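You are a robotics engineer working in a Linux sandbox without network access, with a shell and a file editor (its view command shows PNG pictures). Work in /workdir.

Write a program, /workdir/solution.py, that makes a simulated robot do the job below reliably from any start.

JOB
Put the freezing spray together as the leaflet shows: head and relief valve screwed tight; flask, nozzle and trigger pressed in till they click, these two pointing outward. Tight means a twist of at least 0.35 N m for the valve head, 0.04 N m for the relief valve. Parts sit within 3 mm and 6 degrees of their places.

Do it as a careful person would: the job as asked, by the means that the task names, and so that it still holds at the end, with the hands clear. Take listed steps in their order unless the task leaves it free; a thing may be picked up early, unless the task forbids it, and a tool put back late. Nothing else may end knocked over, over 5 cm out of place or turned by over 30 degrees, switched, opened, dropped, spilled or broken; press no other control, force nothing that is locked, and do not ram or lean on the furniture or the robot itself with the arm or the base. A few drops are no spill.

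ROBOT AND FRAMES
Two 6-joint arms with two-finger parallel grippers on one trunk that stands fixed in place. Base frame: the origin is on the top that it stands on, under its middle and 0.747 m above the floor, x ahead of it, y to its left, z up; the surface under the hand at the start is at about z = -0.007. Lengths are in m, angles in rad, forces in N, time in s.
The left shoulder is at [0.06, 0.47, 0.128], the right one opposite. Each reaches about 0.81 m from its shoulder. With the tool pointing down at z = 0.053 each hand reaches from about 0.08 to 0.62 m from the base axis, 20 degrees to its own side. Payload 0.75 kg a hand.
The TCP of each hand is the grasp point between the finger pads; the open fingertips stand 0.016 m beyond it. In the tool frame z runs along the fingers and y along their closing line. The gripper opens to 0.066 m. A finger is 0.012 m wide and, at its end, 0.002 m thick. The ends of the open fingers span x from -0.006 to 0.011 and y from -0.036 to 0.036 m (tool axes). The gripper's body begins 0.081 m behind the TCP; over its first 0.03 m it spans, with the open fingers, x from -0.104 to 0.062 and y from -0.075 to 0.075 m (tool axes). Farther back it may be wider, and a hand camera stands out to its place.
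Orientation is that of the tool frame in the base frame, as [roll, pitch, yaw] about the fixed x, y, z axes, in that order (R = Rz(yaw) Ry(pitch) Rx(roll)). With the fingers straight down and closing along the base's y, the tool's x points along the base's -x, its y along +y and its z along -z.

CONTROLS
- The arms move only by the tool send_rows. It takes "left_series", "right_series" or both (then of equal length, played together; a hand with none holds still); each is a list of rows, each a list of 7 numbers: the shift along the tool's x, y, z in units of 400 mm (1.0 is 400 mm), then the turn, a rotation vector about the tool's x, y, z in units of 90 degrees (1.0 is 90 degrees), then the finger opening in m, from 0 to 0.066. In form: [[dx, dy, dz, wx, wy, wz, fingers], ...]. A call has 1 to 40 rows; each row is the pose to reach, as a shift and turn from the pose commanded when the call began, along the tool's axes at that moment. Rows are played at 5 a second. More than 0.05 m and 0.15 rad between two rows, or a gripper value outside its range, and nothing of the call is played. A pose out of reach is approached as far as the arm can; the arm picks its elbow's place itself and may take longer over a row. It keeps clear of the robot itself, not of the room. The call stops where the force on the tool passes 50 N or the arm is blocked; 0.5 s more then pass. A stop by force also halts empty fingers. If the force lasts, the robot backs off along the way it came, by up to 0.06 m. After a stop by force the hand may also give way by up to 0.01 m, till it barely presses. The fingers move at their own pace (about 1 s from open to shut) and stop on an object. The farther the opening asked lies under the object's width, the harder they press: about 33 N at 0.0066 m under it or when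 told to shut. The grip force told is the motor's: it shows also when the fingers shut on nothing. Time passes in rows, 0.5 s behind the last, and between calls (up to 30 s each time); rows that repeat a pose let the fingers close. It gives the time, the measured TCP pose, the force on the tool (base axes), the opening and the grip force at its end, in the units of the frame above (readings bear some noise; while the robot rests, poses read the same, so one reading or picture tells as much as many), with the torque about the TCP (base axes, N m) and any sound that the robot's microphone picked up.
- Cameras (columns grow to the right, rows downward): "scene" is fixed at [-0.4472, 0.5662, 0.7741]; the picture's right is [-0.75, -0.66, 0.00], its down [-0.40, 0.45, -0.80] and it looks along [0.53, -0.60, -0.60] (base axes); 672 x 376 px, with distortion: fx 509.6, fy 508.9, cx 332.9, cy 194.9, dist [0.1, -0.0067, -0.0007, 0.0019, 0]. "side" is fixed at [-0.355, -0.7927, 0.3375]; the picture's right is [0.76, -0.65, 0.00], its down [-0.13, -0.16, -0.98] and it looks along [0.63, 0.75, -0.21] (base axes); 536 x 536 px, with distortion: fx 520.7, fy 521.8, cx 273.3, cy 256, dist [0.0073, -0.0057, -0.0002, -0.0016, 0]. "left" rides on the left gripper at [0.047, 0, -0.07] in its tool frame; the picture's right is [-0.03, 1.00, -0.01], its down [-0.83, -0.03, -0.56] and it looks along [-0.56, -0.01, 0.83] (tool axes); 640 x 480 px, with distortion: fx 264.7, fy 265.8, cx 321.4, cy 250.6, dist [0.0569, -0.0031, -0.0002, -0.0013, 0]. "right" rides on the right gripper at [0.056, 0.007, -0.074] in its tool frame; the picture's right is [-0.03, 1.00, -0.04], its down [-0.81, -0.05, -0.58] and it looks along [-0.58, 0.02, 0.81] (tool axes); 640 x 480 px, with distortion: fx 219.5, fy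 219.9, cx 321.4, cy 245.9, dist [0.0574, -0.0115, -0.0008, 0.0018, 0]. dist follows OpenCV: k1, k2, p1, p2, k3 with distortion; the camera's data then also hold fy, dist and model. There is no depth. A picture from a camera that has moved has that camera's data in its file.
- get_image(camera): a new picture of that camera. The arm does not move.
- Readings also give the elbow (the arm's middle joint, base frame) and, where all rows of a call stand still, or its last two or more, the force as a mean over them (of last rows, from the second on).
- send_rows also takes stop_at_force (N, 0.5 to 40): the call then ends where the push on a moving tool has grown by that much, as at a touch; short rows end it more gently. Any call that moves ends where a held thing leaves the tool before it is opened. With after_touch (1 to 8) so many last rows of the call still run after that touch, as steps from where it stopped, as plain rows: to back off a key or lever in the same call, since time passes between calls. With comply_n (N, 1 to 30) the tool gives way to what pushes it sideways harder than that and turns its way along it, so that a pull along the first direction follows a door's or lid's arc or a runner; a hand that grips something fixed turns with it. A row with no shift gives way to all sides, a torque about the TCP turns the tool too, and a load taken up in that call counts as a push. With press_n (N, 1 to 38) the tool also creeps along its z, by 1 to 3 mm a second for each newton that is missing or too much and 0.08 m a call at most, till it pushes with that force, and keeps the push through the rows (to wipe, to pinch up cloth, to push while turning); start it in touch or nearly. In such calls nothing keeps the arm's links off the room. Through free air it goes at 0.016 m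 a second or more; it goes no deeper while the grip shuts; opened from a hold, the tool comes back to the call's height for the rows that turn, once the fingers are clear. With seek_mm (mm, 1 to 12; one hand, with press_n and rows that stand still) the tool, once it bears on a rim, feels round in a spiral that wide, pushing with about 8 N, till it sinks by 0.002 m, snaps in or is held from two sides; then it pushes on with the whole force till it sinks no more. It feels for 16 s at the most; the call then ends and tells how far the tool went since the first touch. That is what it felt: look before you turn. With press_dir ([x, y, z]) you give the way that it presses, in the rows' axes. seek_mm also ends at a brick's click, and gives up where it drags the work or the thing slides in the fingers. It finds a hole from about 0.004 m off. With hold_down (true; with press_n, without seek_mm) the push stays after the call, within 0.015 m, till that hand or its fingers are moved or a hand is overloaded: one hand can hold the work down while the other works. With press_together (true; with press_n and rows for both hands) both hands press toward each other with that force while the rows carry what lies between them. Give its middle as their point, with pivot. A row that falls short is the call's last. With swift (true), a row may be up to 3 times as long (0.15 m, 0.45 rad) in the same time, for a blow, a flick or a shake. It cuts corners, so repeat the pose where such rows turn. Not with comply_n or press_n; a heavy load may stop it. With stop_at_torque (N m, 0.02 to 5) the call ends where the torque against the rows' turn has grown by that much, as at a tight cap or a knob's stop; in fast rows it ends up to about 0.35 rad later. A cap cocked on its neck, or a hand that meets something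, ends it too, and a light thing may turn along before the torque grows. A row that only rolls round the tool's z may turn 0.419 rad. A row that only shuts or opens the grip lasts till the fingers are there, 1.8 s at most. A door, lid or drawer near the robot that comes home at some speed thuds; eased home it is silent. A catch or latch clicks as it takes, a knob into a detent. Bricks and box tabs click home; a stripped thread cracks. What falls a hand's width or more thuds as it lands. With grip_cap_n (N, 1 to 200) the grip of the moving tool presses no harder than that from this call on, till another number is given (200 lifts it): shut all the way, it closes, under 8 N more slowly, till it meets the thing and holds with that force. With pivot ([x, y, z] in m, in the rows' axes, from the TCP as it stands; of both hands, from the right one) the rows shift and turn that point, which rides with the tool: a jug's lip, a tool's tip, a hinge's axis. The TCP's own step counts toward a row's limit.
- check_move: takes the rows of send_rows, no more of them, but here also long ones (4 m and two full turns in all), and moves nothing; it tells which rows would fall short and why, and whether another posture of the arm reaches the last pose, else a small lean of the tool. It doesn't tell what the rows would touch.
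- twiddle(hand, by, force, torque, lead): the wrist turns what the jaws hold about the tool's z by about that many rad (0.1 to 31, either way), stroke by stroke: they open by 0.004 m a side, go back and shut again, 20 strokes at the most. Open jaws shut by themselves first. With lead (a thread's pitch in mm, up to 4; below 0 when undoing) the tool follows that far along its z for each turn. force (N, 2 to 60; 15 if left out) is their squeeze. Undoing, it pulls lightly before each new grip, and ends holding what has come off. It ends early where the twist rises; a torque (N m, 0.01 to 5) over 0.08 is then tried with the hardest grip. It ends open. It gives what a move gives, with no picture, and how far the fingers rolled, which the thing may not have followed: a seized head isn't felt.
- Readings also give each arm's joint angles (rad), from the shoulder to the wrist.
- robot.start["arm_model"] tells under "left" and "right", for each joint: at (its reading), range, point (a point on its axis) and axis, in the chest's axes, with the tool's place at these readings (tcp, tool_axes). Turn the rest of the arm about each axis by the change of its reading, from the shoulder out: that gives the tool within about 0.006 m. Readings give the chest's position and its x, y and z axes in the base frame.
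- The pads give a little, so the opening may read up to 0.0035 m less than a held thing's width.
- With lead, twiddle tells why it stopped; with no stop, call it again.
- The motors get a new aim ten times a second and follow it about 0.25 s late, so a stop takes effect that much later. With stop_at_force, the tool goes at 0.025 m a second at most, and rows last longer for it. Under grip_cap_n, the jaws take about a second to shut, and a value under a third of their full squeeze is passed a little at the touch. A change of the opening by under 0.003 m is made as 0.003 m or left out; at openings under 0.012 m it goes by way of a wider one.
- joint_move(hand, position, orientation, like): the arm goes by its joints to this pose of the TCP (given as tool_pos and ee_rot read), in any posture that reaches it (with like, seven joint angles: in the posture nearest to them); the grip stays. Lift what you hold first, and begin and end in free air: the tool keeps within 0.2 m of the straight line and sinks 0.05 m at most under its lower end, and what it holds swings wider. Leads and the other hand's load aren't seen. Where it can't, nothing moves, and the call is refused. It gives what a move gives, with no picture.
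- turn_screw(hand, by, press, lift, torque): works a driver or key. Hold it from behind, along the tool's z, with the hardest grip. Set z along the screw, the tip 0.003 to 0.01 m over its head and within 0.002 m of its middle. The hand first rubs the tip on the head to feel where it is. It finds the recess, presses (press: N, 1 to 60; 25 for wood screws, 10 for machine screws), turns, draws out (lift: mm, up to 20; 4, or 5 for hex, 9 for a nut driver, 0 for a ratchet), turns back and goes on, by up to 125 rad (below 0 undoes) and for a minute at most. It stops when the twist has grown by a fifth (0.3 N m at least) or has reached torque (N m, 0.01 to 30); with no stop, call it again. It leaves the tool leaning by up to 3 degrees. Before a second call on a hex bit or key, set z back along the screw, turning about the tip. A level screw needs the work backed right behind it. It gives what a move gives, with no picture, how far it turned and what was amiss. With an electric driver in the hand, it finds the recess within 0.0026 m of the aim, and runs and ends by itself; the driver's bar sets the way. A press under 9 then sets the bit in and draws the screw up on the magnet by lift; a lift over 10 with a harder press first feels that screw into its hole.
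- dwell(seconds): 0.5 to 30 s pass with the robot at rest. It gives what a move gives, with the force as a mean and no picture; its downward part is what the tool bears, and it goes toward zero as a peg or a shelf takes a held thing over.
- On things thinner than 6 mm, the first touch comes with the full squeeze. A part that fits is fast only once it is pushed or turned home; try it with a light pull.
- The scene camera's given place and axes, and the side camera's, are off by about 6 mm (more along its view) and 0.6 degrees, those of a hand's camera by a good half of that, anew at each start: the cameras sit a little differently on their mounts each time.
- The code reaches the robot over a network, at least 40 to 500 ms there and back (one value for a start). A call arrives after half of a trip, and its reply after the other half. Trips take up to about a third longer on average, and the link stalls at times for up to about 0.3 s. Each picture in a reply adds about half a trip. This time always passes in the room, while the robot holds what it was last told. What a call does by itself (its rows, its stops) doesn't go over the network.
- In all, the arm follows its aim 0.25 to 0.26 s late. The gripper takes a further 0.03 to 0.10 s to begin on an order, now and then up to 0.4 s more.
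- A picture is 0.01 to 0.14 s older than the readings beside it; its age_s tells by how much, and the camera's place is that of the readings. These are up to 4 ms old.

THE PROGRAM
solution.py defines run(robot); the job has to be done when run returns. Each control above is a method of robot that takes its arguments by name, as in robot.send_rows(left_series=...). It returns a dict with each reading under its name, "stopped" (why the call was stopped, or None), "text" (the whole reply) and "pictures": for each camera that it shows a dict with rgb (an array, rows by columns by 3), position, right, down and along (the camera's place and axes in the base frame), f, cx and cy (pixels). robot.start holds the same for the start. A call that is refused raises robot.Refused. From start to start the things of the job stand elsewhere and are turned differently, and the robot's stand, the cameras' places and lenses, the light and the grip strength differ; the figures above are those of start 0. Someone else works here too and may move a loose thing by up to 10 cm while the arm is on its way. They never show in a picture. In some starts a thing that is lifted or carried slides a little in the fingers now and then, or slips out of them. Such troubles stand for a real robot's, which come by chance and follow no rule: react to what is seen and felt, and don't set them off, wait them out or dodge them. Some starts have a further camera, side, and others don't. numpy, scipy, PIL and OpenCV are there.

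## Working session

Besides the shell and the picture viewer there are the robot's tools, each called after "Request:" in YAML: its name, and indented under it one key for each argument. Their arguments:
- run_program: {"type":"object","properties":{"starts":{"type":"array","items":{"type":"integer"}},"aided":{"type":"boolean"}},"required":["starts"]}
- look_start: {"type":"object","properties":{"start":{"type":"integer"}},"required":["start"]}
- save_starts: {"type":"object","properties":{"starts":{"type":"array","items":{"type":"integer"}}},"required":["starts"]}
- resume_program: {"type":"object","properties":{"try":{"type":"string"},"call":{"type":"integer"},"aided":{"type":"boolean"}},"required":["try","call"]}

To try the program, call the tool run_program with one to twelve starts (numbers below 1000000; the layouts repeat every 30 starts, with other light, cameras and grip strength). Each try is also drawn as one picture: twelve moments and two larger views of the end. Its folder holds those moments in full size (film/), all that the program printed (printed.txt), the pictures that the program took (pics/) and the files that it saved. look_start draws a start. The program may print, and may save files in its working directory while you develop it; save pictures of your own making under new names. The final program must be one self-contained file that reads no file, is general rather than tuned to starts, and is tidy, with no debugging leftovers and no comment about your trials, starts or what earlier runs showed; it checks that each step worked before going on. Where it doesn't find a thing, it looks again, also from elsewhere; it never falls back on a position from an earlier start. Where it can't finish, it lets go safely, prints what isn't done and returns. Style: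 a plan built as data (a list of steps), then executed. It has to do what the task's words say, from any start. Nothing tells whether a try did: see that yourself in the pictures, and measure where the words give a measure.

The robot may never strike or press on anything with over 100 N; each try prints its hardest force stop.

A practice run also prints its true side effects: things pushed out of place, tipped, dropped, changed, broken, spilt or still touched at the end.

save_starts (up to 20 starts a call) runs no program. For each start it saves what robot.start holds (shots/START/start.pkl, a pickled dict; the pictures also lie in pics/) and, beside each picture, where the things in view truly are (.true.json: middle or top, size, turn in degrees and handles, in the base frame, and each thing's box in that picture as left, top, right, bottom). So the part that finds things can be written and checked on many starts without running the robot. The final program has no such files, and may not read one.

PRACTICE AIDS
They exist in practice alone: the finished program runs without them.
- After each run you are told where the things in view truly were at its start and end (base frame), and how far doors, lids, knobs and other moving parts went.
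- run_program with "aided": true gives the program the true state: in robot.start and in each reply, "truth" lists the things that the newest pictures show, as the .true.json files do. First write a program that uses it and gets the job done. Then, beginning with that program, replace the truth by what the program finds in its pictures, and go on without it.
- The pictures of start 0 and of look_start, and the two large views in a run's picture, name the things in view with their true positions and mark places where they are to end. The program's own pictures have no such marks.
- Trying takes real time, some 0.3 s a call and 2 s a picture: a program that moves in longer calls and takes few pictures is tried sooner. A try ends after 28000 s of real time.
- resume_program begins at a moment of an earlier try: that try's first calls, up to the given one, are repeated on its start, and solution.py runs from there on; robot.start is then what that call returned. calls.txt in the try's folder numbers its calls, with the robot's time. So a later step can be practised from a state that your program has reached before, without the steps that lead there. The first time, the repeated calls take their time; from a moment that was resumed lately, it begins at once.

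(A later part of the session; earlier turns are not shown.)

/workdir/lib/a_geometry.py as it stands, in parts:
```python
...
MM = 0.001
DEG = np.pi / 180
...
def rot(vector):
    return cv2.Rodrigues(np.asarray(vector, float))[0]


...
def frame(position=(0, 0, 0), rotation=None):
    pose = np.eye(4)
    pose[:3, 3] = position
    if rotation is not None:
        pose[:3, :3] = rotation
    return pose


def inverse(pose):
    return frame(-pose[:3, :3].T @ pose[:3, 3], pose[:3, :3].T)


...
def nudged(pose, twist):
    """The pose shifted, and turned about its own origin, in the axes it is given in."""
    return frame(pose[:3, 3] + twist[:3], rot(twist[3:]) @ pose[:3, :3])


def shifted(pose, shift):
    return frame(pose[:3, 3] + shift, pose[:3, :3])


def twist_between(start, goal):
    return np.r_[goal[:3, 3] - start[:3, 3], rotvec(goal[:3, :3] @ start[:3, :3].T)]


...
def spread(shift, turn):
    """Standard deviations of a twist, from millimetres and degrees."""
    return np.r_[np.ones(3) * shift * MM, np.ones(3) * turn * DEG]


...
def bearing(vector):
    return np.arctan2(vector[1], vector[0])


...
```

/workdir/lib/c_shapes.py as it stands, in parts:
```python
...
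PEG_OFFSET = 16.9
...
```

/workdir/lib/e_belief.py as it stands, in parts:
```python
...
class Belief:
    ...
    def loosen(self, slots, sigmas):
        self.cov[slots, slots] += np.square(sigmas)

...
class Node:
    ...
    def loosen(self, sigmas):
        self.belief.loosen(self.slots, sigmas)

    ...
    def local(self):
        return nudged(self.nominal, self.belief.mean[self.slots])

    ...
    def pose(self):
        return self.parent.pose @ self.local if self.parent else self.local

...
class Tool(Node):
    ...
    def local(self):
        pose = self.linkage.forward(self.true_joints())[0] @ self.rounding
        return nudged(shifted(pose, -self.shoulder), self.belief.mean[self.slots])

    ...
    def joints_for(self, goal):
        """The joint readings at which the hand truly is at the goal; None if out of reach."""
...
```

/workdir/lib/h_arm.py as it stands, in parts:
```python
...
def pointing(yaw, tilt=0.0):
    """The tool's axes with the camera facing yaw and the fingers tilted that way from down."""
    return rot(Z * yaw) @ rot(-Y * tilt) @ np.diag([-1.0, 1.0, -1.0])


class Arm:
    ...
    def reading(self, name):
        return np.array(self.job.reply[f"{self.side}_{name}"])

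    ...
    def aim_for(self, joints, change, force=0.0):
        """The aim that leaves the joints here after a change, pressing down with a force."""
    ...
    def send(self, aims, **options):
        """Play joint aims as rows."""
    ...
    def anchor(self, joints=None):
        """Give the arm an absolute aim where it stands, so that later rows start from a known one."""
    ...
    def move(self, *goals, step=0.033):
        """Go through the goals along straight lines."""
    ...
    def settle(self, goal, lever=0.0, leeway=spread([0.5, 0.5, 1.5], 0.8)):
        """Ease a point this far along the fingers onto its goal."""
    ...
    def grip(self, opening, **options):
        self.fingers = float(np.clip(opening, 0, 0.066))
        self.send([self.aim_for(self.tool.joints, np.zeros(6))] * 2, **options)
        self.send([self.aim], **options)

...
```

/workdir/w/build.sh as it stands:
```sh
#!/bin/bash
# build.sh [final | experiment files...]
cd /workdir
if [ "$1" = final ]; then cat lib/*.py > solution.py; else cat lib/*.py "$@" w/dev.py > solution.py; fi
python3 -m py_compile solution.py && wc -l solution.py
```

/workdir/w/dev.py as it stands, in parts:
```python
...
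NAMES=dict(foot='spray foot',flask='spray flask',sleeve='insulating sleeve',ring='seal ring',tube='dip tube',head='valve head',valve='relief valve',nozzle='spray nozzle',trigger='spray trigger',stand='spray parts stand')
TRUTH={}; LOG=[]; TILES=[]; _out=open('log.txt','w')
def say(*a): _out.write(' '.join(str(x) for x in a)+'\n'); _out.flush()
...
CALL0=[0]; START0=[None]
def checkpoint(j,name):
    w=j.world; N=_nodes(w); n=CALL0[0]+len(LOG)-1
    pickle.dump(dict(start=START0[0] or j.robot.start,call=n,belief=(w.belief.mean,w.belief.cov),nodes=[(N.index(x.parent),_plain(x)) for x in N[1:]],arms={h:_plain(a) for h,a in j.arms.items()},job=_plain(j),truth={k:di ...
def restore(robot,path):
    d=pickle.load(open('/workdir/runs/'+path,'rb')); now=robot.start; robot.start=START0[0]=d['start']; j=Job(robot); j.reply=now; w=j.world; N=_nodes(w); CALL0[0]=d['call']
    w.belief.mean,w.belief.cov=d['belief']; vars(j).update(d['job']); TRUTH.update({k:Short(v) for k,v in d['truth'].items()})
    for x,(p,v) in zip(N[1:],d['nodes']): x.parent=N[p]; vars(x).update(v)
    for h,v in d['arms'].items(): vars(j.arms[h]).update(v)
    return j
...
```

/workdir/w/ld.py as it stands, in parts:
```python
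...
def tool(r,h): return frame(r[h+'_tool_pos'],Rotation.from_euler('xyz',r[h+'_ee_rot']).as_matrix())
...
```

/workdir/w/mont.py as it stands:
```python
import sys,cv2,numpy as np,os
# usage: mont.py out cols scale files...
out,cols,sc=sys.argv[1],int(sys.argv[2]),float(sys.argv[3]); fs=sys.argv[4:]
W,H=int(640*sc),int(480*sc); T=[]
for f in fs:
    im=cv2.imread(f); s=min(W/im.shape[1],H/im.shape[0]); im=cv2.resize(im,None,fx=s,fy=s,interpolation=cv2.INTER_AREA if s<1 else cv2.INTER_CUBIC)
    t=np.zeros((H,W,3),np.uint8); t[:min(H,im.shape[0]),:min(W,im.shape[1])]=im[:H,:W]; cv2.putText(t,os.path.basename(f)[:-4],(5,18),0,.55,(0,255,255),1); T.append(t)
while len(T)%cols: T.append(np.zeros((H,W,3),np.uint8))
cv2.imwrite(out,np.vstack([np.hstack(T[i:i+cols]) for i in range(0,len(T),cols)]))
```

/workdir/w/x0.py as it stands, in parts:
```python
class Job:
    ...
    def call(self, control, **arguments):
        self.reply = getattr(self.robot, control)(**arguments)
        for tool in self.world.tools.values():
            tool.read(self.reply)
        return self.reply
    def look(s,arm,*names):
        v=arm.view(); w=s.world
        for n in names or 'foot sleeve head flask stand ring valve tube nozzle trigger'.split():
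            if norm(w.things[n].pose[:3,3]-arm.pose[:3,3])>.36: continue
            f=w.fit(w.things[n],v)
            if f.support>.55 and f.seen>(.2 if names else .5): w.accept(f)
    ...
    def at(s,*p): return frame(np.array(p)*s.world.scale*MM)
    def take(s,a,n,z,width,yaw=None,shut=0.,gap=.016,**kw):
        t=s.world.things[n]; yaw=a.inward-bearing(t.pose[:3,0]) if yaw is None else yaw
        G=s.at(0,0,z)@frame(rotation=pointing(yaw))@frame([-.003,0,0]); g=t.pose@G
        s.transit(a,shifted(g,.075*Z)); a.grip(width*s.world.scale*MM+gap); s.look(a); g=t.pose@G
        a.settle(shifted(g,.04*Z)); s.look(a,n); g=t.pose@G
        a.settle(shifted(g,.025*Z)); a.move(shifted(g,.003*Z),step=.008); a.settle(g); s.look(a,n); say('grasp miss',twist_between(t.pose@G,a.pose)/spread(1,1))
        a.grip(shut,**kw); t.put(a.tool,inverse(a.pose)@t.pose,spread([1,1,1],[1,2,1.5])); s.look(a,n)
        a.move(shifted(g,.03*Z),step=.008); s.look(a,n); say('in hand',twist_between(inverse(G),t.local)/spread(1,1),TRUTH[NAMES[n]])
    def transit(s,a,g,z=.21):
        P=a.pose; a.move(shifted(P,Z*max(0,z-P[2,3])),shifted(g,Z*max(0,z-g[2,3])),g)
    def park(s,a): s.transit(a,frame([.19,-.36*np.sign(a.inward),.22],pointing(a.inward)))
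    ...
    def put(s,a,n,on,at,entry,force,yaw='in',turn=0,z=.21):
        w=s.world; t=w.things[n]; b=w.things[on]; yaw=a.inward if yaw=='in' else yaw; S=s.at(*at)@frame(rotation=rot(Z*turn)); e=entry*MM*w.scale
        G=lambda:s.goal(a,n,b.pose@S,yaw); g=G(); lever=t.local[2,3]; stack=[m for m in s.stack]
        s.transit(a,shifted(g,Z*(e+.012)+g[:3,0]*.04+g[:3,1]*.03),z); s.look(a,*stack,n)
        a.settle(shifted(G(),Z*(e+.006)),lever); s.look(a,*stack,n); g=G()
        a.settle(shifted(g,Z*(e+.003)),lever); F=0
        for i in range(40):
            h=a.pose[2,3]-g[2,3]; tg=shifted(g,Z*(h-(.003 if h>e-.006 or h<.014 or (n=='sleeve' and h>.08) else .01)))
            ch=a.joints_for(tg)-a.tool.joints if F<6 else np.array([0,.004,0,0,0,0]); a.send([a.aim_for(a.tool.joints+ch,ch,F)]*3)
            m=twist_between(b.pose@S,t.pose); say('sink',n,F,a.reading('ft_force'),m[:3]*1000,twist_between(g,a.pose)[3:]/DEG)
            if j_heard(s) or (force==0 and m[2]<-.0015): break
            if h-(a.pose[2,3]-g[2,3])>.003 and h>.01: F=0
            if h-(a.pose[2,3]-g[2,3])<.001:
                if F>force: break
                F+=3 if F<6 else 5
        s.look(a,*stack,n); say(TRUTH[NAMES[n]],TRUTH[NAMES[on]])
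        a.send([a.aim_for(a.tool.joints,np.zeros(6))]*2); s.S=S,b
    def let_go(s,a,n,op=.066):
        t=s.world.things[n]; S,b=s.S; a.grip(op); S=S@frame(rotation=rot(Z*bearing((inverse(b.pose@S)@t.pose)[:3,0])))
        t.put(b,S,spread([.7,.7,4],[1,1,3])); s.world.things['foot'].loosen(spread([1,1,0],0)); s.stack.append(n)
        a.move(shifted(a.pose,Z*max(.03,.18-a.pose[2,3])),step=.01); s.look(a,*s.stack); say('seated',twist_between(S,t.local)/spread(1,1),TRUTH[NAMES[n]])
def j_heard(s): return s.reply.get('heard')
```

```bash
cd /workdir && grep -E "right: 3|STOP|^\[|lag|Trace|Error" runs/019_start0/log.txt | cut -c1-220
```

```text
  5 t652.2  {right: 3} [145.9 -18.5 140.2] F [1.8, 6.5, 15.6] T [0.46, 0.06, 0.07] op50.4 g33.3
lag 0.4724868224478586
[<flask [0.135, -0.008, 0.065] y-137.0 t0 z[0.001, 0.128]>, <sleeve [0.136, -0.009, 0.057] y-123.0 t0 z[0.019, 0.094]>, <head [0.135, -0.008, 0.135] y149.0 t0 z[0.11, 0.159]>]
  7 t653.6  {right: 3} [146.  -19.  140.1] F [2.5, 7.0, 15.3] T [0.5, 0.07, 0.13] op50.4 g32.6
lag 0.41732636806439655
  8 t654.8  {right: 3} [146.1 -19.6 139.9] F [3.0, 11.4, 15.0] T [0.24, 0.09, 0.07] op50.4 g32.6
lag 0.266849205775366
  9 t656.0  {right: 3} [146.  -20.1 139.8] F [2.5, 9.8, 15.5] T [0.17, 0.14, 0.11] op50.4 g32.7
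lag 0.49462691979283124
[<flask [0.135, -0.008, 0.065] y-137.0 t0 z[0.001, 0.128]>, <sleeve [0.136, -0.009, 0.057] y-123.0 t0 z[0.019, 0.094]>, <head [0.135, -0.008, 0.134] y119.0 t0 z[0.11, 0.159]>]
  11 t657.5  {right: 3} [146.  -20.5 139.8] F [1.5, 4.7, 9.8] T [0.4, -0.35, 0.22] op50.4 g32.5
lag 0.7982630963599705
[<flask [0.135, -0.008, 0.065] y-137.0 t0 z[0.001, 0.128]>, <sleeve [0.136, -0.009, 0.057] y-123.0 t0 z[0.019, 0.094]>, <head [0.135, -0.008, 0.134] y109.0 t0 z[0.11, 0.159]>]
  13 t658.9  {right: 3} [145.7 -20.9 139.7] F [2.1, 7.8, 12.6] T [0.09, -0.25, 0.12] op50.4 g33.1
lag 0.5099488366254357
  14 t660.1  {right: 3} [145.2 -21.3 139.5] F [1.2, 6.3, 11.2] T [0.36, -0.03, 0.18] op50.4 g32.8
lag 0.5495057189305633
[<flask [0.135, -0.008, 0.065] y-137.0 t0 z[0.001, 0.128]>, <sleeve [0.136, -0.009, 0.057] y-123.0 t0 z[0.019, 0.094]>, <head [0.135, -0.008, 0.134] y88.0 t0 z[0.11, 0.159]>]
  16 t661.5  {right: 3} [144.9 -21.7 139.4] F [3.7, 15.2, 17.2] T [-0.35, 0.08, 0.19] op50.4 g32.6
lag 0.9550731173405858
  17 t662.8  {right: 3} [144.5 -21.7 139.5] F [3.0, 11.5, 15.6] T [0.11, 0.15, 0.29] op50.4 g32.8
lag 1.020768465281534
[<flask [0.135, -0.008, 0.065] y-138.0 t0 z[0.001, 0.128]>, <sleeve [0.136, -0.009, 0.057] y-123.0 t0 z[0.019, 0.094]>, <head [0.135, -0.008, 0.134] y69.0 t0 z[0.11, 0.159]>]
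  19 t664.2  {right: 3} [143.8 -22.5 139.3] F [2.0, 2.7, 7.5] T [0.38, -0.2, 0.56] op50.4 g32.9
lag 2.09878699961903
[<flask [0.135, -0.008, 0.065] y-141.0 t0 z[0.001, 0.128]>, <sleeve [0.136, -0.009, 0.057] y-123.0 t0 z[0.019, 0.094]>, <head [0.135, -0.008, 0.134] y60.0 t0 z[0.11, 0.159]>]
  26 t674.9  {right: 3} [145.6 -18.4 139.3] F [2.1, 8.8, 15.6] T [-0.4, 0.13, 0.3] op50.8 g32.1
lag 1.435527922527872
[<flask [0.135, -0.008, 0.065] y-142.0 t0 z[0.001, 0.128]>, <sleeve [0.135, -0.009, 0.057] y-123.0 t0 z[0.019, 0.094]>, <head [0.135, -0.008, 0.134] y60.0 t0 z[0.11, 0.159]>]
  28 t676.3  {right: 3} [145.5 -19.3 137. ] F [4.1, 16.3, 15.5] T [-0.31, -0.03, 0.82] op50.0 g29.9
lag 3.0478036833214395
[<flask [0.135, -0.008, 0.065] y-142.0 t0 z[0.001, 0.128]>, <sleeve [0.135, -0.009, 0.057] y-123.0 t0 z[0.019, 0.094]>, <head [0.135, -0.008, 0.134] y59.0 t0 z[0.11, 0.159]>]
```

```bash
cd /workdir
ls -l --time-style=full-iso runs/007_start*/log.pkl runs/007_start*/pics/000*left.png 2>/dev/null | awk '{print $7,$9}'; cat > w/x1.py <<'E'
def tr(j,*ns): j.robot.get_image(camera='right'); say([TRUTH[NAMES[n]] for n in ns or 'flask head valve'.split()])
def run(robot):
    j=restore(robot,'018_start0/ck_tight.pkl'); A,B=j.arms['left'],j.arms['right']; w=j.world; T=w.things; CALL0[0]=512
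    j.call('send_rows',right_series=[[0,0,-.005/.4,0,0,-2/90,0],[0,0,-.01/.4,0,0,-2/90,.066],[0,0,-.01/.4,0,0,-2/90,.066]]); B.fingers=.066; B.anchor(); B.move(shifted(B.pose,Z*.05))
    T['head'].put(T['flask'],frame(T['head'].local[:3,3],rot(Z*(59*DEG-bearing(T['flask'].pose[:3,0])))),spread(.5,[.3,.3,6])); j.look(B,*j.stack)
    j.take(B,'valve',32,17); checkpoint(j,'valveheld'); j.put(B,'valve','head',(0,0,36.5),9,0,yaw=25*DEG); checkpoint(j,'valve')
    P=B.pose@frame([.003,0,0])
    for i in range(14):
        dn=B.joints_for(shifted(B.pose,-Z*.005))-B.tool.joints; P[2,3]=B.pose[2,3]; Q=lambda a:nudged(P,np.r_[0,0,0,0,0,-a*DEG])@frame([-.003,0,0])
        aims=[B.aim_for(B.joints_for(Q(a)),dn,3) for a in [0,0,*np.linspace(0,100,20),100,100]]
        try: B.send(aims,stop_at_torque=.15)
        except Setback as e: say('STOP',e); tr(j); break
        say('lag',(B.aim-B.tool.joints)[5]/DEG); tr(j)
        B.grip(.026); B.move(Q(0)); B.settle(Q(0),leeway=spread([.8,.8,1.5],1)); B.grip(0); checkpoint(j,f'v{i}')
E
w/build.sh w/x0.py w/x1.py
```

```text
08:16:37.008536040 runs/007_start11/log.pkl
00:00:00.000000000 runs/007_start11/pics/000_left.png
08:16:49.808536652 runs/007_start19/log.pkl
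00:00:00.000000000 runs/007_start19/pics/000_left.png
08:16:58.780537081 runs/007_start22/log.pkl
00:00:00.000000000 runs/007_start22/pics/000_left.png
08:16:38.384536106 runs/007_start23/log.pkl
00:00:00.000000000 runs/007_start23/pics/000_left.png
08:16:32.764535837 runs/007_start26/log.pkl
00:00:00.000000000 runs/007_start26/pics/000_left.png
08:16:36.844536032 runs/007_start7/log.pkl
00:00:00.000000000 runs/007_start7/pics/000_left.png
1062 solution.py
```

Request:
resume_program:
  try: "019_start0"
  call: 512
  aided: true

```text
start 0: the program ran to its end; ended at 985 s after 175 calls; force stops 0; side effects: w cryo grip is still touched; w cryo relief is still touched; picture: runs/020_start0/film.png
truly, at the start (base frame, m): spray foot middle [0.134, -0.01, 0.006], turned -97.0 degrees; insulating sleeve middle [0.205, 0.312, 0.031], turned -121.0 degrees; seal ring middle [0.104, -0.141, 0.011]; dip tube middle [0.171, -0.178, 0.057], turned -103.0 degrees; spray flask middle [0.213, 0.189, 0.056], turned -133.0 degrees; valve head middle [0.148, 0.131, 0.018], turned -88.0 degrees; relief valve middle [0.07, -0.227, 0.017], turned -145.0 degrees; spray nozzle middle [0.074, -0.296, 0.041], turned -100.0 degrees; spray trigger middle [0.15, -0.296, 0.037], turned 80.0 degrees; drying beads tub middle [0.449, -0.695, 0.038], turned -134.0 degrees; spray parts stand middle [0.123, -0.22, 0.045], turned -100.0 degrees
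truly, at the end (base frame, m): spray foot middle [0.135, -0.008, 0.006], turned -117.0 degrees; insulating sleeve middle [0.135, -0.008, 0.057], turned -123.0 degrees; seal ring middle [0.137, -0.008, 0.108]; spray flask middle [0.135, -0.008, 0.065], turned -155.0 degrees; valve head middle [0.135, -0.008, 0.134], turned 47.0 degrees; relief valve middle [0.135, -0.008, 0.162], turned 47.0 degrees; spray nozzle middle [0.074, -0.296, 0.041], turned -100.0 degrees; spray trigger middle [0.15, -0.297, 0.037], turned 80.0 degrees; spray parts stand middle [0.123, -0.221, 0.045], turned -100.0 degrees; leaflet middle [0.443, 0.026, 0.123], turned -84.0 degrees
176 calls, 625 s, cpu 4 s
```

```bash
cd /workdir; grep -E "stop_at|^[A-Za-z\[<]|r valve|r head|Trace|Error" runs/020_start0/log.txt | cut -c1-250
```

```text
    fit 4r head sup0.89 seen1.00 len533 m1.7 [-0.8 -0.5 -0.4  0.2 -0.   0.5]
    fit 8r head sup0.97 seen0.19 len82 m1.8 [-0.9  0.4  2.3  0.2  0.1  0.1]
    fit 8r valve sup0.75 seen1.00 len67 m0.6 [ 0.  -0.3  1.  -0.   0.  -0. ]
    fit 12r valve sup0.83 seen1.00 len82 m0.9 [ 0.1 -0.2  1.  -0.   0.  -0. ]
    fit 17r valve sup0.86 seen1.00 len105 m0.7 [-0.1 -0.3  0.7  0.1 -0.   0. ]
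grasp miss [ 0.3  0.2  0.  -0.2 -0.2 -0.2]
    fit 20r valve sup0.93 seen1.00 len106 m0.5 [-0.1 -0.1  0.6  0.3 -0.2 -0. ]
    fit 22r valve sup0.90 seen1.00 len106 m0.2 [ 0.  -0.   0.1 -0.  -0.1 -0. ]
in hand [ 0.1  0.1 -0.4  0.2 -0.4 -0.2] <valve [0.07, -0.23, 0.046] y-146.0 t0 z[0.03, 0.061]>
CHECKPOINT valveheld 534
    fit 24r head sup0.86 seen0.51 len222 m1.0 [ 0.1 -0.2 -0.4  0.2 -0.3  0.1]
    fit 24r valve sup0.85 seen1.00 len106 m0.3 [-0.  -0.   0.1 -0.1  0.  -0. ]
    fit 31r head sup0.90 seen0.73 len389 m0.6 [-0.1 -0.1 -0.2  0.1  0.   0. ]
    fit 31r valve sup0.84 seen1.00 len105 m0.3 [ 0.  -0.  -0.  -0.1  0.1 -0. ]
sink valve 0 [ 4.5 24.5  5.3] [-0.4 -0.7  7.8] [-0.2  0.1  0.2]
sink valve 0 [ 2.  10.7  3.6] [-0.3  0.2  5.2] [ 0.1 -0.  -0.1]
sink valve 0 [-1.   3.5  6. ] [-0.4  0.3  3.4] [ 0.1 -0.   0. ]
sink valve 0 [-0.1  7.  10.9] [-0.4  0.3  3.3] [ 0.1 -0.   0. ]
sink valve 3 [ 1.6 11.3 18.4] [0.2 0.9 3. ] [ 0.4 -0.  -0. ]
    fit 45r head sup0.91 seen0.69 len395 m1.0 [ 0.   0.3 -0.2 -0.1  0.   0. ]
    fit 45r valve sup0.84 seen1.00 len106 m0.3 [-0.  -0.   0.2 -0.   0.  -0. ]
<valve [0.135, -0.008, 0.165] y138.0 t0 z[0.15, 0.181]> <head [0.135, -0.008, 0.134] y59.0 t0 z[0.11, 0.159]>
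CHECKPOINT valve 558
  47 t735.6  {right: 24, stop_at_torque: 0.15} [143.6 -21.8 181. ] F [2.8, 16.4, 10.3] T [-0.42, 0.08, 0.03] op15.6 g33.2
lag 0.5234539821992871
[<flask [0.135, -0.008, 0.065] y-142.0 t0 z[0.001, 0.128]>, <head [0.135, -0.007, 0.134] y60.0 t0 z[0.11, 0.159]>, <valve [0.135, -0.007, 0.165] y38.0 t0 z[0.15, 0.181]>]
CHECKPOINT v0 567
  56 t754.5  {right: 24, stop_at_torque: 0.15} [143.7 -21.4 181.1] F [2.4, 12.8, 10.1] T [0.05, 0.05, 0.02] op15.6 g32.9
lag 0.4569176614238205
[<flask [0.135, -0.007, 0.065] y-142.0 t0 z[0.001, 0.128]>, <head [0.135, -0.007, 0.134] y60.0 t0 z[0.11, 0.159]>, <valve [0.135, -0.007, 0.165] y-52.0 t0 z[0.149, 0.18]>]
CHECKPOINT v1 578
  67 t775.5  {right: 24, stop_at_torque: 0.15} [143.4 -21.1 182.2] F [1.5, 1.5, 0.8] T [0.44, -0.23, 0.01] op15.6 g32.6
lag 0.5800297708532547
[<flask [0.135, -0.008, 0.065] y-142.0 t0 z[0.001, 0.128]>, <head [0.135, -0.008, 0.134] y60.0 t0 z[0.11, 0.159]>, <valve [0.135, -0.008, 0.165] y-141.0 t0 z[0.149, 0.18]>]
CHECKPOINT v2 587
  76 t793.7  {right: 24, stop_at_torque: 0.15} [143.7 -21.7 183.7] F [-0.5, 2.0, 1.7] T [0.34, -0.19, 0.04] op15.6 g33.2
lag 0.3752551336002352
[<flask [0.135, -0.007, 0.065] y-142.0 t0 z[0.001, 0.128]>, <head [0.135, -0.007, 0.134] y60.0 t0 z[0.11, 0.159]>, <valve [0.135, -0.007, 0.164] y129.0 t0 z[0.149, 0.18]>]
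CHECKPOINT v3 595
  84 t809.1  {right: 24, stop_at_torque: 0.15} [143.7 -21.4 184.2] F [1.4, 3.4, 4.2] T [0.37, -0.22, 0.03] op15.6 g32.8
lag 0.24145913605751723
[<flask [0.135, -0.007, 0.065] y-142.0 t0 z[0.001, 0.128]>, <head [0.135, -0.007, 0.134] y60.0 t0 z[0.11, 0.159]>, <valve [0.135, -0.007, 0.164] y39.0 t0 z[0.149, 0.179]>]
CHECKPOINT v4 605
  94 t829.1  {right: 24, stop_at_torque: 0.15} [143.6 -21.1 184. ] F [3.8, 16.7, 11.5] T [-0.43, -0.05, 0.03] op15.6 g33.5
lag 0.38760731432356255
[<flask [0.135, -0.007, 0.065] y-143.0 t0 z[0.001, 0.128]>, <head [0.135, -0.007, 0.134] y60.0 t0 z[0.11, 0.159]>, <valve [0.135, -0.007, 0.164] y-52.0 t0 z[0.148, 0.179]>]
CHECKPOINT v5 613
  102 t846.6  {right: 24, stop_at_torque: 0.15} [143.7 -21.7 185.2] F [1.4, 4.3, 0.9] T [0.4, -0.19, 0.02] op15.6 g32.9
lag 0.35702278494497597
[<flask [0.135, -0.007, 0.065] y-143.0 t0 z[0.001, 0.128]>, <head [0.135, -0.007, 0.134] y59.0 t0 z[0.11, 0.159]>, <valve [0.135, -0.007, 0.164] y-141.0 t0 z[0.148, 0.179]>]
CHECKPOINT v6 621
  110 t862.4  {right: 24, stop_at_torque: 0.15} [143.9 -21.2 186.2] F [4.0, 15.1, 11.2] T [-0.19, 0.09, 0.08] op15.6 g32.9
lag 0.30407534303018885
[<flask [0.135, -0.007, 0.065] y-143.0 t0 z[0.001, 0.128]>, <head [0.135, -0.007, 0.134] y59.0 t0 z[0.11, 0.159]>, <valve [0.135, -0.007, 0.163] y129.0 t0 z[0.148, 0.179]>]
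CHECKPOINT v7 630
  119 t881.7  {right: 24, stop_at_torque: 0.15} [143.8 -21.9 186.2] F [0.0, -5.1, -0.6] T [0.42, -0.23, 0.07] op15.6 g32.8
lag 0.45173250185298164
[<flask [0.135, -0.007, 0.065] y-143.0 t0 z[0.001, 0.128]>, <head [0.135, -0.007, 0.134] y59.0 t0 z[0.11, 0.159]>, <valve [0.135, -0.007, 0.163] y39.0 t0 z[0.148, 0.178]>]
CHECKPOINT v8 639
  128 t898.2  {right: 24, stop_at_torque: 0.15} [143.3 -20.1 186.9] F [2.4, 11.4, 10.1] T [-0.4, 0.14, 0.06] op15.6 g33.0
lag 0.2340606900678595
[<flask [0.135, -0.007, 0.065] y-143.0 t0 z[0.001, 0.128]>, <head [0.135, -0.007, 0.134] y59.0 t0 z[0.11, 0.159]>, <valve [0.135, -0.007, 0.163] y-51.0 t0 z[0.147, 0.178]>]
CHECKPOINT v9 647
  136 t914.8  {right: 24, stop_at_torque: 0.15} [144.1 -21.5 187.9] F [1.8, 10.0, 7.5] T [0.34, -0.23, 0.03] op15.6 g33.4
lag 0.32796266906119
[<flask [0.135, -0.007, 0.065] y-143.0 t0 z[0.001, 0.128]>, <head [0.135, -0.007, 0.134] y59.0 t0 z[0.11, 0.159]>, <valve [0.135, -0.007, 0.163] y-141.0 t0 z[0.147, 0.178]>]
CHECKPOINT v10 661
  150 t938.9  {right: 24, stop_at_torque: 0.15} [143.9 -20.8 186.9] F [3.4, 16.5, 9.5] T [-0.08, -0.01, 0.07] op15.6 g32.5
lag 0.3171055645216971
[<flask [0.135, -0.007, 0.065] y-143.0 t0 z[0.001, 0.128]>, <head [0.135, -0.007, 0.134] y59.0 t0 z[0.11, 0.159]>, <valve [0.135, -0.007, 0.162] y129.0 t0 z[0.147, 0.178]>]
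CHECKPOINT v11 670
  159 t957.5  {right: 24, stop_at_torque: 0.15} [143.5 -20.6 188.2] F [2.8, 10.3, 5.4] T [0.32, -0.07, 0.19] op16.4 g33.0
lag 0.9932697782079817
[<flask [0.135, -0.007, 0.065] y-146.0 t0 z[0.001, 0.128]>, <head [0.135, -0.007, 0.134] y56.0 t0 z[0.11, 0.159]>, <valve [0.135, -0.007, 0.162] y56.0 t0 z[0.147, 0.178]>]
CHECKPOINT v12 678
  167 t974.0  {right: 24, stop_at_torque: 0.15} [143.6 -21.5 187.3] F [4.3, 15.2, 8.0] T [-0.36, 0.23, 0.34] op16.0 g32.9
lag 1.4990519731014897
[<flask [0.135, -0.008, 0.065] y-155.0 t0 z[0.001, 0.128]>, <head [0.135, -0.008, 0.134] y47.0 t0 z[0.11, 0.159]>, <valve [0.135, -0.008, 0.162] y47.0 t0 z[0.147, 0.178]>]
CHECKPOINT v13 687
```

```bash
cd /workdir && grep -c heard runs/0{18,19,20}_start0/log.txt
cat > w/x1.py <<'E'
def tr(j,*ns): j.robot.get_image(camera='right'); say([TRUTH[NAMES[n]] for n in ns or 'flask head valve'.split()])
def run(robot):
    j=restore(robot,'020_start0/ck_v13.pkl'); A,B=j.arms['left'],j.arms['right']; w=j.world; T=w.things
    T['head'].put(T['flask'],frame(T['head'].local[:3,3],rot(Z*(47*DEG-bearing(T['flask'].pose[:3,0])))),spread(.5,[.3,.3,6]))
    j.S=j.at(0,0,36.5),T['head']; j.let_go(B,'valve',.026)
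    A.grip(.066); P=A.pose; A.move(P@frame([0,0,-.08]),shifted(P@frame([0,0,-.1]),.12*Z),step=.02); A.anchor(A.joints_for(frame([.19,.36,.22],pointing(A.inward)))); T['foot'].loosen(spread([1,1,0],0)); j.look(B,*j.stack)
    checkpoint(j,'free')
    j.take(B,'trigger',22,14,yaw=np.pi); checkpoint(j,'trig'); j.put(B,'trigger','head',(-PEG_OFFSET,0,39.2),10,35,yaw=None,turn=np.pi,z=.25); j.let_go(B,'trigger',.026)
    j.take(B,'nozzle',22,14,yaw=np.pi); checkpoint(j,'noz'); j.put(B,'nozzle','head',(PEG_OFFSET,0,39.2),10,35,yaw=None,z=.23); j.let_go(B,'nozzle',.026); j.park(B)
E
sed -i 's/shifted(g,Z\*(e+.012)+g\[:3,0\]\*.04+g\[:3,1\]\*.03),z)/shifted(g,Z*(e+.012)+g[:3,0]*.04+g[:3,1]*.03) if yaw is not None else shifted(g,Z*.04),z)/; s/max(.03,.18-a.pose\[2,3\])/max(.045,.18-a.pose[2,3])/' w/x0.py
w/build.sh w/x0.py w/x1.py
```

```text
runs/018_start0/log.txt:0
runs/019_start0/log.txt:0
runs/020_start0/log.txt:0
1057 solution.py
```

Request:
resume_program:
  try: "020_start0"
  call: 687
  aided: true

```text
start 0: the program ran to its end; ended at 1139 s after 123 calls; force stops 0; side effects: none; picture: runs/021_start0/film.png
truly, at the start (base frame, m): spray foot middle [0.134, -0.01, 0.006], turned -97.0 degrees; insulating sleeve middle [0.205, 0.312, 0.031], turned -121.0 degrees; seal ring middle [0.104, -0.141, 0.011]; dip tube middle [0.171, -0.178, 0.057], turned -103.0 degrees; spray flask middle [0.213, 0.189, 0.056], turned -133.0 degrees; valve head middle [0.148, 0.131, 0.018], turned -88.0 degrees; relief valve middle [0.07, -0.227, 0.017], turned -145.0 degrees; spray nozzle middle [0.074, -0.296, 0.041], turned -100.0 degrees; spray trigger middle [0.15, -0.296, 0.037], turned 80.0 degrees; drying beads tub middle [0.449, -0.695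, 0.038], turned -134.0 degrees; spray parts stand middle [0.123, -0.22, 0.045], turned -100.0 degrees
truly, at the end (base frame, m): spray foot middle [0.135, -0.006, 0.006], turned -117.0 degrees; insulating sleeve middle [0.135, -0.007, 0.056], turned -123.0 degrees; seal ring middle [0.137, -0.007, 0.108]; spray flask middle [0.135, -0.006, 0.065], turned -155.0 degrees; valve head middle [0.135, -0.006, 0.134], turned 49.0 degrees; relief valve middle [0.135, -0.006, 0.162], turned 48.0 degrees; spray nozzle middle [0.165, 0.03, 0.169], turned 52.0 degrees; spray trigger middle [0.114, -0.031, 0.134], turned 49.0 degrees; spray parts stand middle [0.122, -0.222, 0.045], turned -100.0 degrees; leaflet middle [0.443, 0.026, 0.123], turned -84.0 degrees
124 calls, 233 s, cpu 6 s
```

```bash
cd /workdir; grep -E "heard|stopped|^[A-Za-z\[<]|r trig|r nozz|r head|Trace|Error" runs/021_start0/log.txt | cut -c1-250
```

```text
    fit 4r head sup0.82 seen0.89 len392 m0.5 [-0.2 -0.2  0.1  0.1 -0.1  0.3]
seated [ 0.3 -0.3 -0.2  0.3  0.4  0. ] <valve [0.135, -0.008, 0.162] y47.0 t0 z[0.147, 0.178]>
    fit 9r head sup0.89 seen0.89 len391 m0.4 [ 0.  -0.   0.2  0.1 -0.1 -0. ]
CHECKPOINT free 696
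    fit 13r head sup0.93 seen0.41 len129 m1.5 [ 0.9  0.1  1.8  0.1 -0.2 -0. ]
    fit 13r nozzle sup0.88 seen1.00 len324 m0.9 [ 0.   0.2  0.3 -0.1 -0.   0. ]
    fit 13r trigger sup0.99 seen0.94 len194 m0.6 [ 0.  -0.2  0.3 -0.   0.1  0.1]
    fit 16r trigger sup0.96 seen1.00 len258 m0.9 [-0.1  0.   0.4  0.2  0.1  0.1]
    fit 28r trigger sup0.89 seen1.00 len352 m1.2 [ 0.2 -0.5  0.7 -0.   0.  -0. ]
grasp miss [-0.3  0.6 -0.7 -0.4  0.   0. ]
    fit 31r trigger sup0.89 seen0.89 len319 m0.9 [-0.5 -0.5  0.5  0.1  0.   0.6]
    fit 33r trigger sup0.89 seen0.89 len319 m0.4 [-0.1 -0.1  0.2  0.1 -0.   0. ]
in hand [ 0.5  0.3 -1.3 -0.1 -0.7 -0.6] <trigger [0.15, -0.298, 0.066] y80.0 t0 z[0.03, 0.102]>
CHECKPOINT trig 720
    fit 35r head sup0.85 seen0.50 len213 m0.4 [ 0.1 -0.  -0.3  0.1  0.  -0. ]
    fit 35r trigger sup0.90 seen0.89 len324 m1.0 [-0.3 -0.2  0.4 -0.1  0.1  0. ]
    fit 39r head sup0.92 seen0.44 len214 m0.6 [ 0.1  0.1  0.  -0.1  0.1  0.1]
    fit 39r trigger sup0.89 seen0.90 len327 m0.7 [-0.1 -0.1  0.2 -0.1  0.  -0. ]
sink trigger 0 [ 4.2 21.   6.3] [0.1 0.6 9. ] [ 0.2 -0.   0.1]
sink trigger 0 [0.3 6.1 6.6] [-0.5  0.   6.9] [0.2 0.1 0. ]
sink trigger 0 [-0.9  6.5  6.2] [-0.6  0.1  3.5] [0.2 0.1 0. ]
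sink trigger 0 [-0.7  1.8  7. ] [-0.5  0.1  2.8] [0.2 0.1 0.1]
sink trigger 3 [ 0.4 -0.1  7.1] [-0.7  0.4  1.6] [ 0.1 -0.   0.2]
sink trigger 3 [ 0.5  4.8 10.3] [-0.7 -0.1  0.5] [-0.1 -0.  -0.1]
sink trigger 3 [ 2.3 13.8 13.2] [-0.6  0.2  0.3] [ 0.4 -0.1 -0.1]
sink trigger 6 [-1.9 -2.2 10.6] [-0.7  0.3  0.4] [ 0.4 -0.1 -0.1]
sink trigger 11 [-3.3 -9.9  8.4] [-0.7  0.3  0.4] [ 0.4 -0.1 -0.1]
sink trigger 16 [ -2.9 -15.1   9.9] [-0.8  0.3  0.3] [ 0.4 -0.1 -0.1]
sink trigger 21 [-1.4 -8.5 17.4] [-0.8  0.4  0.3] [ 0.4 -0.1 -0.1]
sink trigger 26 [ 0.2  0.5 25.7] [-0.6  0.9 -0.5] [ 0.6 -0.1 -0.1]
  58 t1055.8  {right: 3} [133.8 -28.3 164.5] F [-1.2, -2.8, 23.7] T [0.13, -0.08, -0.02] op12.8 g32.7 heard: snap
sink trigger 31 [-1.2 -2.8 23.7] [-0.2  0.9 -5.4] [ 0.3 -0.2 -0.1]
    fit 59r head sup0.89 seen0.39 len222 m0.8 [-0.1  0.1  0.3 -0.  -0.   0. ]
    fit 59r trigger sup0.50 seen0.89 len322 m1.9 [ 0.1 -0.2  0.2 -0.1 -0.1  0.1]
<trigger [0.113, -0.031, 0.134] y48.0 t0 z[0.098, 0.17]> <head [0.135, -0.007, 0.134] y47.0 t0 z[0.11, 0.159]>
    fit 64r head sup0.94 seen0.51 len239 m0.4 [ 0.1  0.1 -0.3 -0.1 -0.   0. ]
    fit 64r trigger sup0.98 seen1.00 len257 m1.6 [-0.3 -0.1  0.1  1.3 -1.   0.6]
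seated [-0.2  0.2  0.   0.1 -1.5  0.6] <trigger [0.113, -0.031, 0.134] y48.0 t0 z[0.098, 0.17]>
    fit 68r head sup1.00 seen0.21 len79 m0.5 [-0.   0.1  0.3 -0.  -0.   0. ]
    fit 68r nozzle sup0.93 seen1.00 len367 m0.8 [-0.1  0.2 -0.3 -0.2 -0.   0.1]
    fit 68r trigger sup1.00 seen0.37 len146 m1.4 [ 0.1  0.4  0.8  0.   0.4 -0.1]
    fit 78r nozzle sup0.90 seen1.00 len459 m0.3 [-0.   0.  -0.1 -0.1 -0.1  0. ]
    fit 87r nozzle sup0.94 seen1.00 len647 m1.0 [-0.2  0.1 -0.4 -0.1 -0.1 -0.1]
grasp miss [ 0.2  0.3 -0.  -0.2 -0.1 -0. ]
    fit 90r nozzle sup0.93 seen0.85 len600 m0.6 [-0.3 -0.  -0.1 -0.1 -0.2  0.6]
    fit 92r nozzle sup0.93 seen0.86 len601 m0.2 [-0. -0.  0. -0.  0.  0.]
in hand [ 0.3 -0.1  0.1  0.  -0.  -0.6] <nozzle [0.076, -0.299, 0.071] y-99.0 t0 z[0.053, 0.09]>
CHECKPOINT noz 779
    fit 94r head sup0.86 seen0.60 len261 m1.7 [ 0.6 -0.  -0.5 -0.1  0.4  0. ]
    fit 94r trigger sup0.68 seen0.20 len46 m0.6 [ 0.1  0.2 -0.7 -0.1  0.1  0. ]
    fit 94r nozzle sup0.91 seen0.86 len603 m0.5 [-0.   0.1 -0.1  0.2  0.1  0. ]
    fit 97r head sup0.88 seen0.49 len244 m1.4 [-0.2 -0.4 -0.9  0.   0.2  0.1]
    fit 97r trigger sup0.58 seen0.66 len144 m0.7 [ 0.   0.1 -0.2 -0.1  0.   0.2]
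    fit 97r nozzle sup0.91 seen0.86 len603 m0.4 [-0.   0.  -0.   0.1  0.1  0. ]
sink nozzle 0 [1.4 3.9 5.7] [ 0.2 -1.2  9. ] [-0.2 -0.   0.1]
sink nozzle 0 [ 1.7  4.8 10.9] [-0.3 -0.3  5.3] [ 0.  -0.2  0.1]
sink nozzle 0 [ 3.  14.8 16.8] [-0.3  0.2  5. ] [ 0.1 -0.1  0.1]
sink nozzle 3 [-1.2 -1.4 10.8] [-0.4  0.3  4.9] [ 0.4 -0.   0.1]
sink nozzle 6 [ -2.6 -13.4   4.3] [-0.5  0.1  5. ] [ 0.4 -0.   0.1]
sink nozzle 11 [ -1.4 -12.1   7. ] [-0.4  0.2  4.9] [ 0.4 -0.2 -0. ]
sink nozzle 16 [ 0.2 -1.4 17.3] [-0.4  0.2  4.9] [ 0.3 -0.3 -0. ]
sink nozzle 21 [ 1.4  1.2 17. ] [-0.2 -0.1 -0.8] [-0.3 -0.3 -0.1]
sink nozzle 21 [-1.4 -7.4 15. ] [-0.2  0.4 -4. ] [-0.6 -0.3 -0.1]
sink nozzle 21 [ -1.3 -11.4  14.2] [-0.2  0.6 -7.1] [-1.  -0.2 -0.1]
sink nozzle 21 [-0.6 -6.2 19.1] [-0.2  0.8 -7.2] [-0.9 -0.1 -0.1]
sink nozzle 26 [-0.6 -5.1 24.1] [-0.1  0.9 -7.3] [-1.  -0.2 -0.1]
sink nozzle 31 [-0.8 -5.2 27.1] [-0.1  0.9 -7.3] [-1.  -0.2 -0.1]
sink nozzle 36 [ -2.2 -12.1  26.2] [ 0.   1.  -7.2] [-1.  -0.2 -0.1]
    fit 117r head sup0.83 seen0.39 len230 m0.5 [ 0.   0.  -0.   0.1  0.1 -0. ]
    fit 117r trigger sup0.29 seen0.51 len142 m0.6 [ 0.  -0.  -0.2  0.   0.   0. ]
    fit 117r nozzle sup0.22 seen0.80 len580 m2.7 [-0.2  0.2  0.2 -0.1 -0.3  0.2]
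<nozzle [0.165, 0.03, 0.168] y51.0 t6 z[0.146, 0.19]> <head [0.135, -0.006, 0.134] y48.0 t0 z[0.11, 0.159]>
    fit 122r head sup0.84 seen0.55 len264 m0.7 [ 0.  -0.2 -0.2  0.1  0.2  0. ]
    fit 122r trigger sup0.60 seen0.74 len136 m1.4 [ 0.3 -0.2 -0.2  0.1  0.1  0.1]
    fit 122r nozzle sup0.87 seen1.00 len490 m2.9 [ 0.6  1.4  3.5 -1.6  0.   3.9]
seated [ 1.1  0.4  3.1 -1.   1.1  3.7] <nozzle [0.165, 0.03, 0.169] y52.0 t6 z[0.146, 0.191]>
```

```bash
cd /workdir && P=($(ls runs/021_start0/pics/*right.png)); echo ${#P[@]}; python3 w/mont.py w/a.png 3 0.8 ${P[8]} ${P[9]} ${P[10]} ${P[17]} ${P[18]} ${P[19]}; awk '/^  97 /,0' runs/021_start0/log.txt | head -0; grep -E "^  (9[89]|10[0-9]|11[0-9]) " runs/021_start0/log.txt | cut -c1-160
```

```text
20
  98 t1104.2  {right: 2} [151.2  -7.8 187.3] F [-0.5, -0.7, 2.1] T [0.39, -0.17, -0.04] op12.8 g33.1
  99 t1105.2  {right: 2} [152.5  -8.8 186. ] F [0.6, 4.1, 5.2] T [-0.12, 0.12, 0.03] op12.8 g33.2
  100 t1106.2  {right: 2} [152.6  -8.9 186. ] F [0.9, 1.1, 5.0] T [-0.31, 0.04, 0.0] op12.8 g33.1
  101 t1107.2  {right: 2} [152.6  -8.6 186. ] F [-0.1, -1.6, 4.4] T [-0.41, 0.04, 0.02] op12.8 g32.5
  102 t1108.3  {right: 2} [152.   -8.4 185.1] F [0.3, 2.8, 4.6] T [0.12, -0.14, -0.03] op12.8 g33.3
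  103 t1109.5  {right: 3} [152.5  -9.3 180.1] F [1.4, 3.9, 5.7] T [-0.37, 0.18, 0.03] op12.8 g32.7
  104 t1110.7  {right: 3} [151.9  -8.5 176.4] F [1.7, 4.8, 10.9] T [0.01, -0.2, 0.04] op12.8 g32.9
  105 t1112.0  {right: 3} [152.   -8.1 176.1] F [3.0, 14.8, 16.8] T [-0.38, -0.07, -0.02] op12.8 g32.7
  106 t1113.2  {right: 3} [151.9  -8.1 175.9] F [-1.2, -1.4, 10.8] T [0.42, -0.27, -0.02] op12.8 g33.1
  107 t1114.4  {right: 3} [151.8  -8.3 176. ] F [-2.6, -13.4, 4.3] T [0.44, -0.24, -0.02] op12.8 g32.6
  108 t1115.7  {right: 3} [151.8  -8.2 175.9] F [-1.4, -12.1, 7.0] T [0.46, -0.23, 0.04] op12.8 g33.7
  109 t1116.9  {right: 3} [151.8  -8.2 175.9] F [0.2, -1.4, 17.3] T [-0.28, 0.08, 0.04] op12.8 g33.1
  110 t1118.1  {right: 3} [152.   -8.2 170.3] F [1.4, 1.2, 17.0] T [-0.28, -0.07, 0.01] op12.8 g33.2
  111 t1119.3  {right: 3} [152.   -7.6 167.2] F [-1.4, -7.4, 15.0] T [0.02, -0.05, 0.01] op12.8 g32.9
  112 t1120.6  {right: 3} [152.   -7.2 164.2] F [-1.3, -11.4, 14.2] T [0.27, -0.01, 0.04] op12.4 g32.6
  113 t1121.8  {right: 3} [152.   -7.  164.1] F [-0.6, -6.2, 19.1] T [-0.31, 0.0, 0.02] op12.4 g33.2
  114 t1123.0  {right: 3} [152.1  -6.9 164.1] F [-0.6, -5.1, 24.1] T [-0.23, 0.05, 0.03] op12.4 g32.7
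  115 t1124.3  {right: 3} [152.1  -6.9 164.1] F [-0.8, -5.2, 27.1] T [0.0, 0.08, 0.04] op12.4 g32.8
  116 t1125.5  {right: 3} [152.2  -6.8 164.1] F [-2.2, -12.1, 26.2] T [0.47, 0.0, 0.04] op12.4 g33.2
  118 t1127.0  {right: 2} [151.9  -7.5 164.6] F [-4.4, -17.0, -10.4] T [0.37, -0.16, -0.01] op12.4 g33.4
  119 t1128.5  {right: 2} [152.8  -8.  166.2] F [-2.3, -15.1, -8.1] T [0.35, -0.16, 0.03] op25.6 g0.2
```

View /workdir/w/a.png

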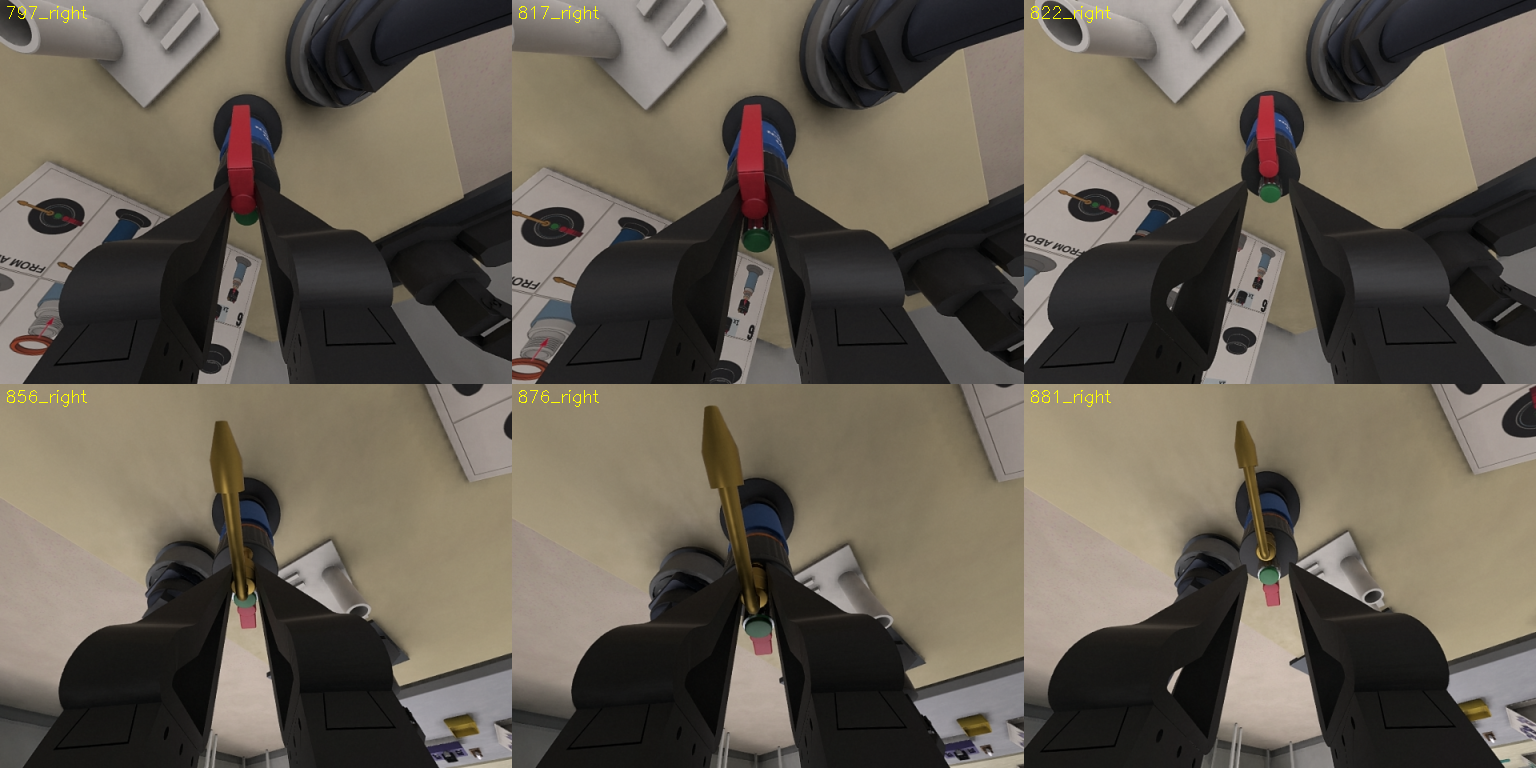

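```bash
cd /workdir
cat > w/x1.py <<'E'
def tr(j,*ns): j.robot.get_image(camera='right'); say([TRUTH[NAMES[n]] for n in ns or 'flask head valve'.split()])
def run(robot):
    j=restore(robot,'021_start0/ck_free.pkl'); A,B=j.arms['left'],j.arms['right']; w=j.world; T=w.things
    j.take(B,'nozzle',38.5,6,yaw=np.pi); checkpoint(j,'noz'); t=T['nozzle']; S=j.at(PEG_OFFSET,0,39.2); G=lambda:T['head'].pose@S@inverse(t.local)
    j.transit(B,shifted(G(),Z*.04),.245); j.look(B,'head','nozzle'); lever=t.local[2,3]
    B.settle(shifted(G(),Z*.016),lever); j.look(B,'head','nozzle'); checkpoint(j,'above')
    rep=lambda s: say(s,B.reading('ft_force'),twist_between(T['head'].pose@S,t.pose)[:3]*1000)
    for mode,off in(('own',[1.3,0]),('seek',[0,1.3]),('own',[0,-1.3]),('seek',[-1.3,0]),('own',[0,0])):
        g=shifted(G(),np.r_[off,0]*MM); B.settle(shifted(g,Z*.012),lever)
        for i in range(8):
            h=B.pose[2,3]-g[2,3]; ch=B.joints_for(shifted(g,Z*(h-.003)))-B.tool.joints; B.send([B.aim_for(B.tool.joints+ch,ch,0)]*3); rep('sink')
            if h-(B.pose[2,3]-g[2,3])<.0007: break
        if mode=='seek':
            r=j.call('send_rows',right_series=[[0]*7]*3,press_n=8,seek_mm=3); rep('seek'); B.anchor()
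        else:
            for r in(.8,1.5):
                h=B.pose[2,3]-g[2,3]; q=B.tool.joints; aims=[]
                for a,rr in [*[(a,r) for a in np.arange(9)*np.pi/4],(0,0)]:
                    q0,q=q,B.joints_for(shifted(g,np.r_[rr*np.cos(a)*MM,rr*np.sin(a)*MM,h])); aims+= [B.aim_for(q,(q-q0)*3,5)]*2
                B.send(aims); rep('wiggle')
        j.look(B,'head','nozzle'); say(TRUTH[NAMES['nozzle']],TRUTH[NAMES['head']])
        if off!=[0,0]: B.move(shifted(B.pose,Z*.015),step=.004); T['foot'].loosen(spread([1,1,0],0)); j.look(B,'head','nozzle')
    for F in(8,14,20,26,32,38):
        ch=np.array([0,.004,0,0,0,0]); B.send([B.aim_for(B.tool.joints+ch,ch,F)]*3); rep(f'press{F}')
        if j.reply.get('heard'): break
    tr(j,'nozzle'); B.send([B.aim_for(B.tool.joints,np.zeros(6))]*2); j.S=S,T['head']; j.let_go(B,'nozzle',.02)
E
w/build.sh w/x0.py w/x1.py
```

```text
1074 solution.py
```

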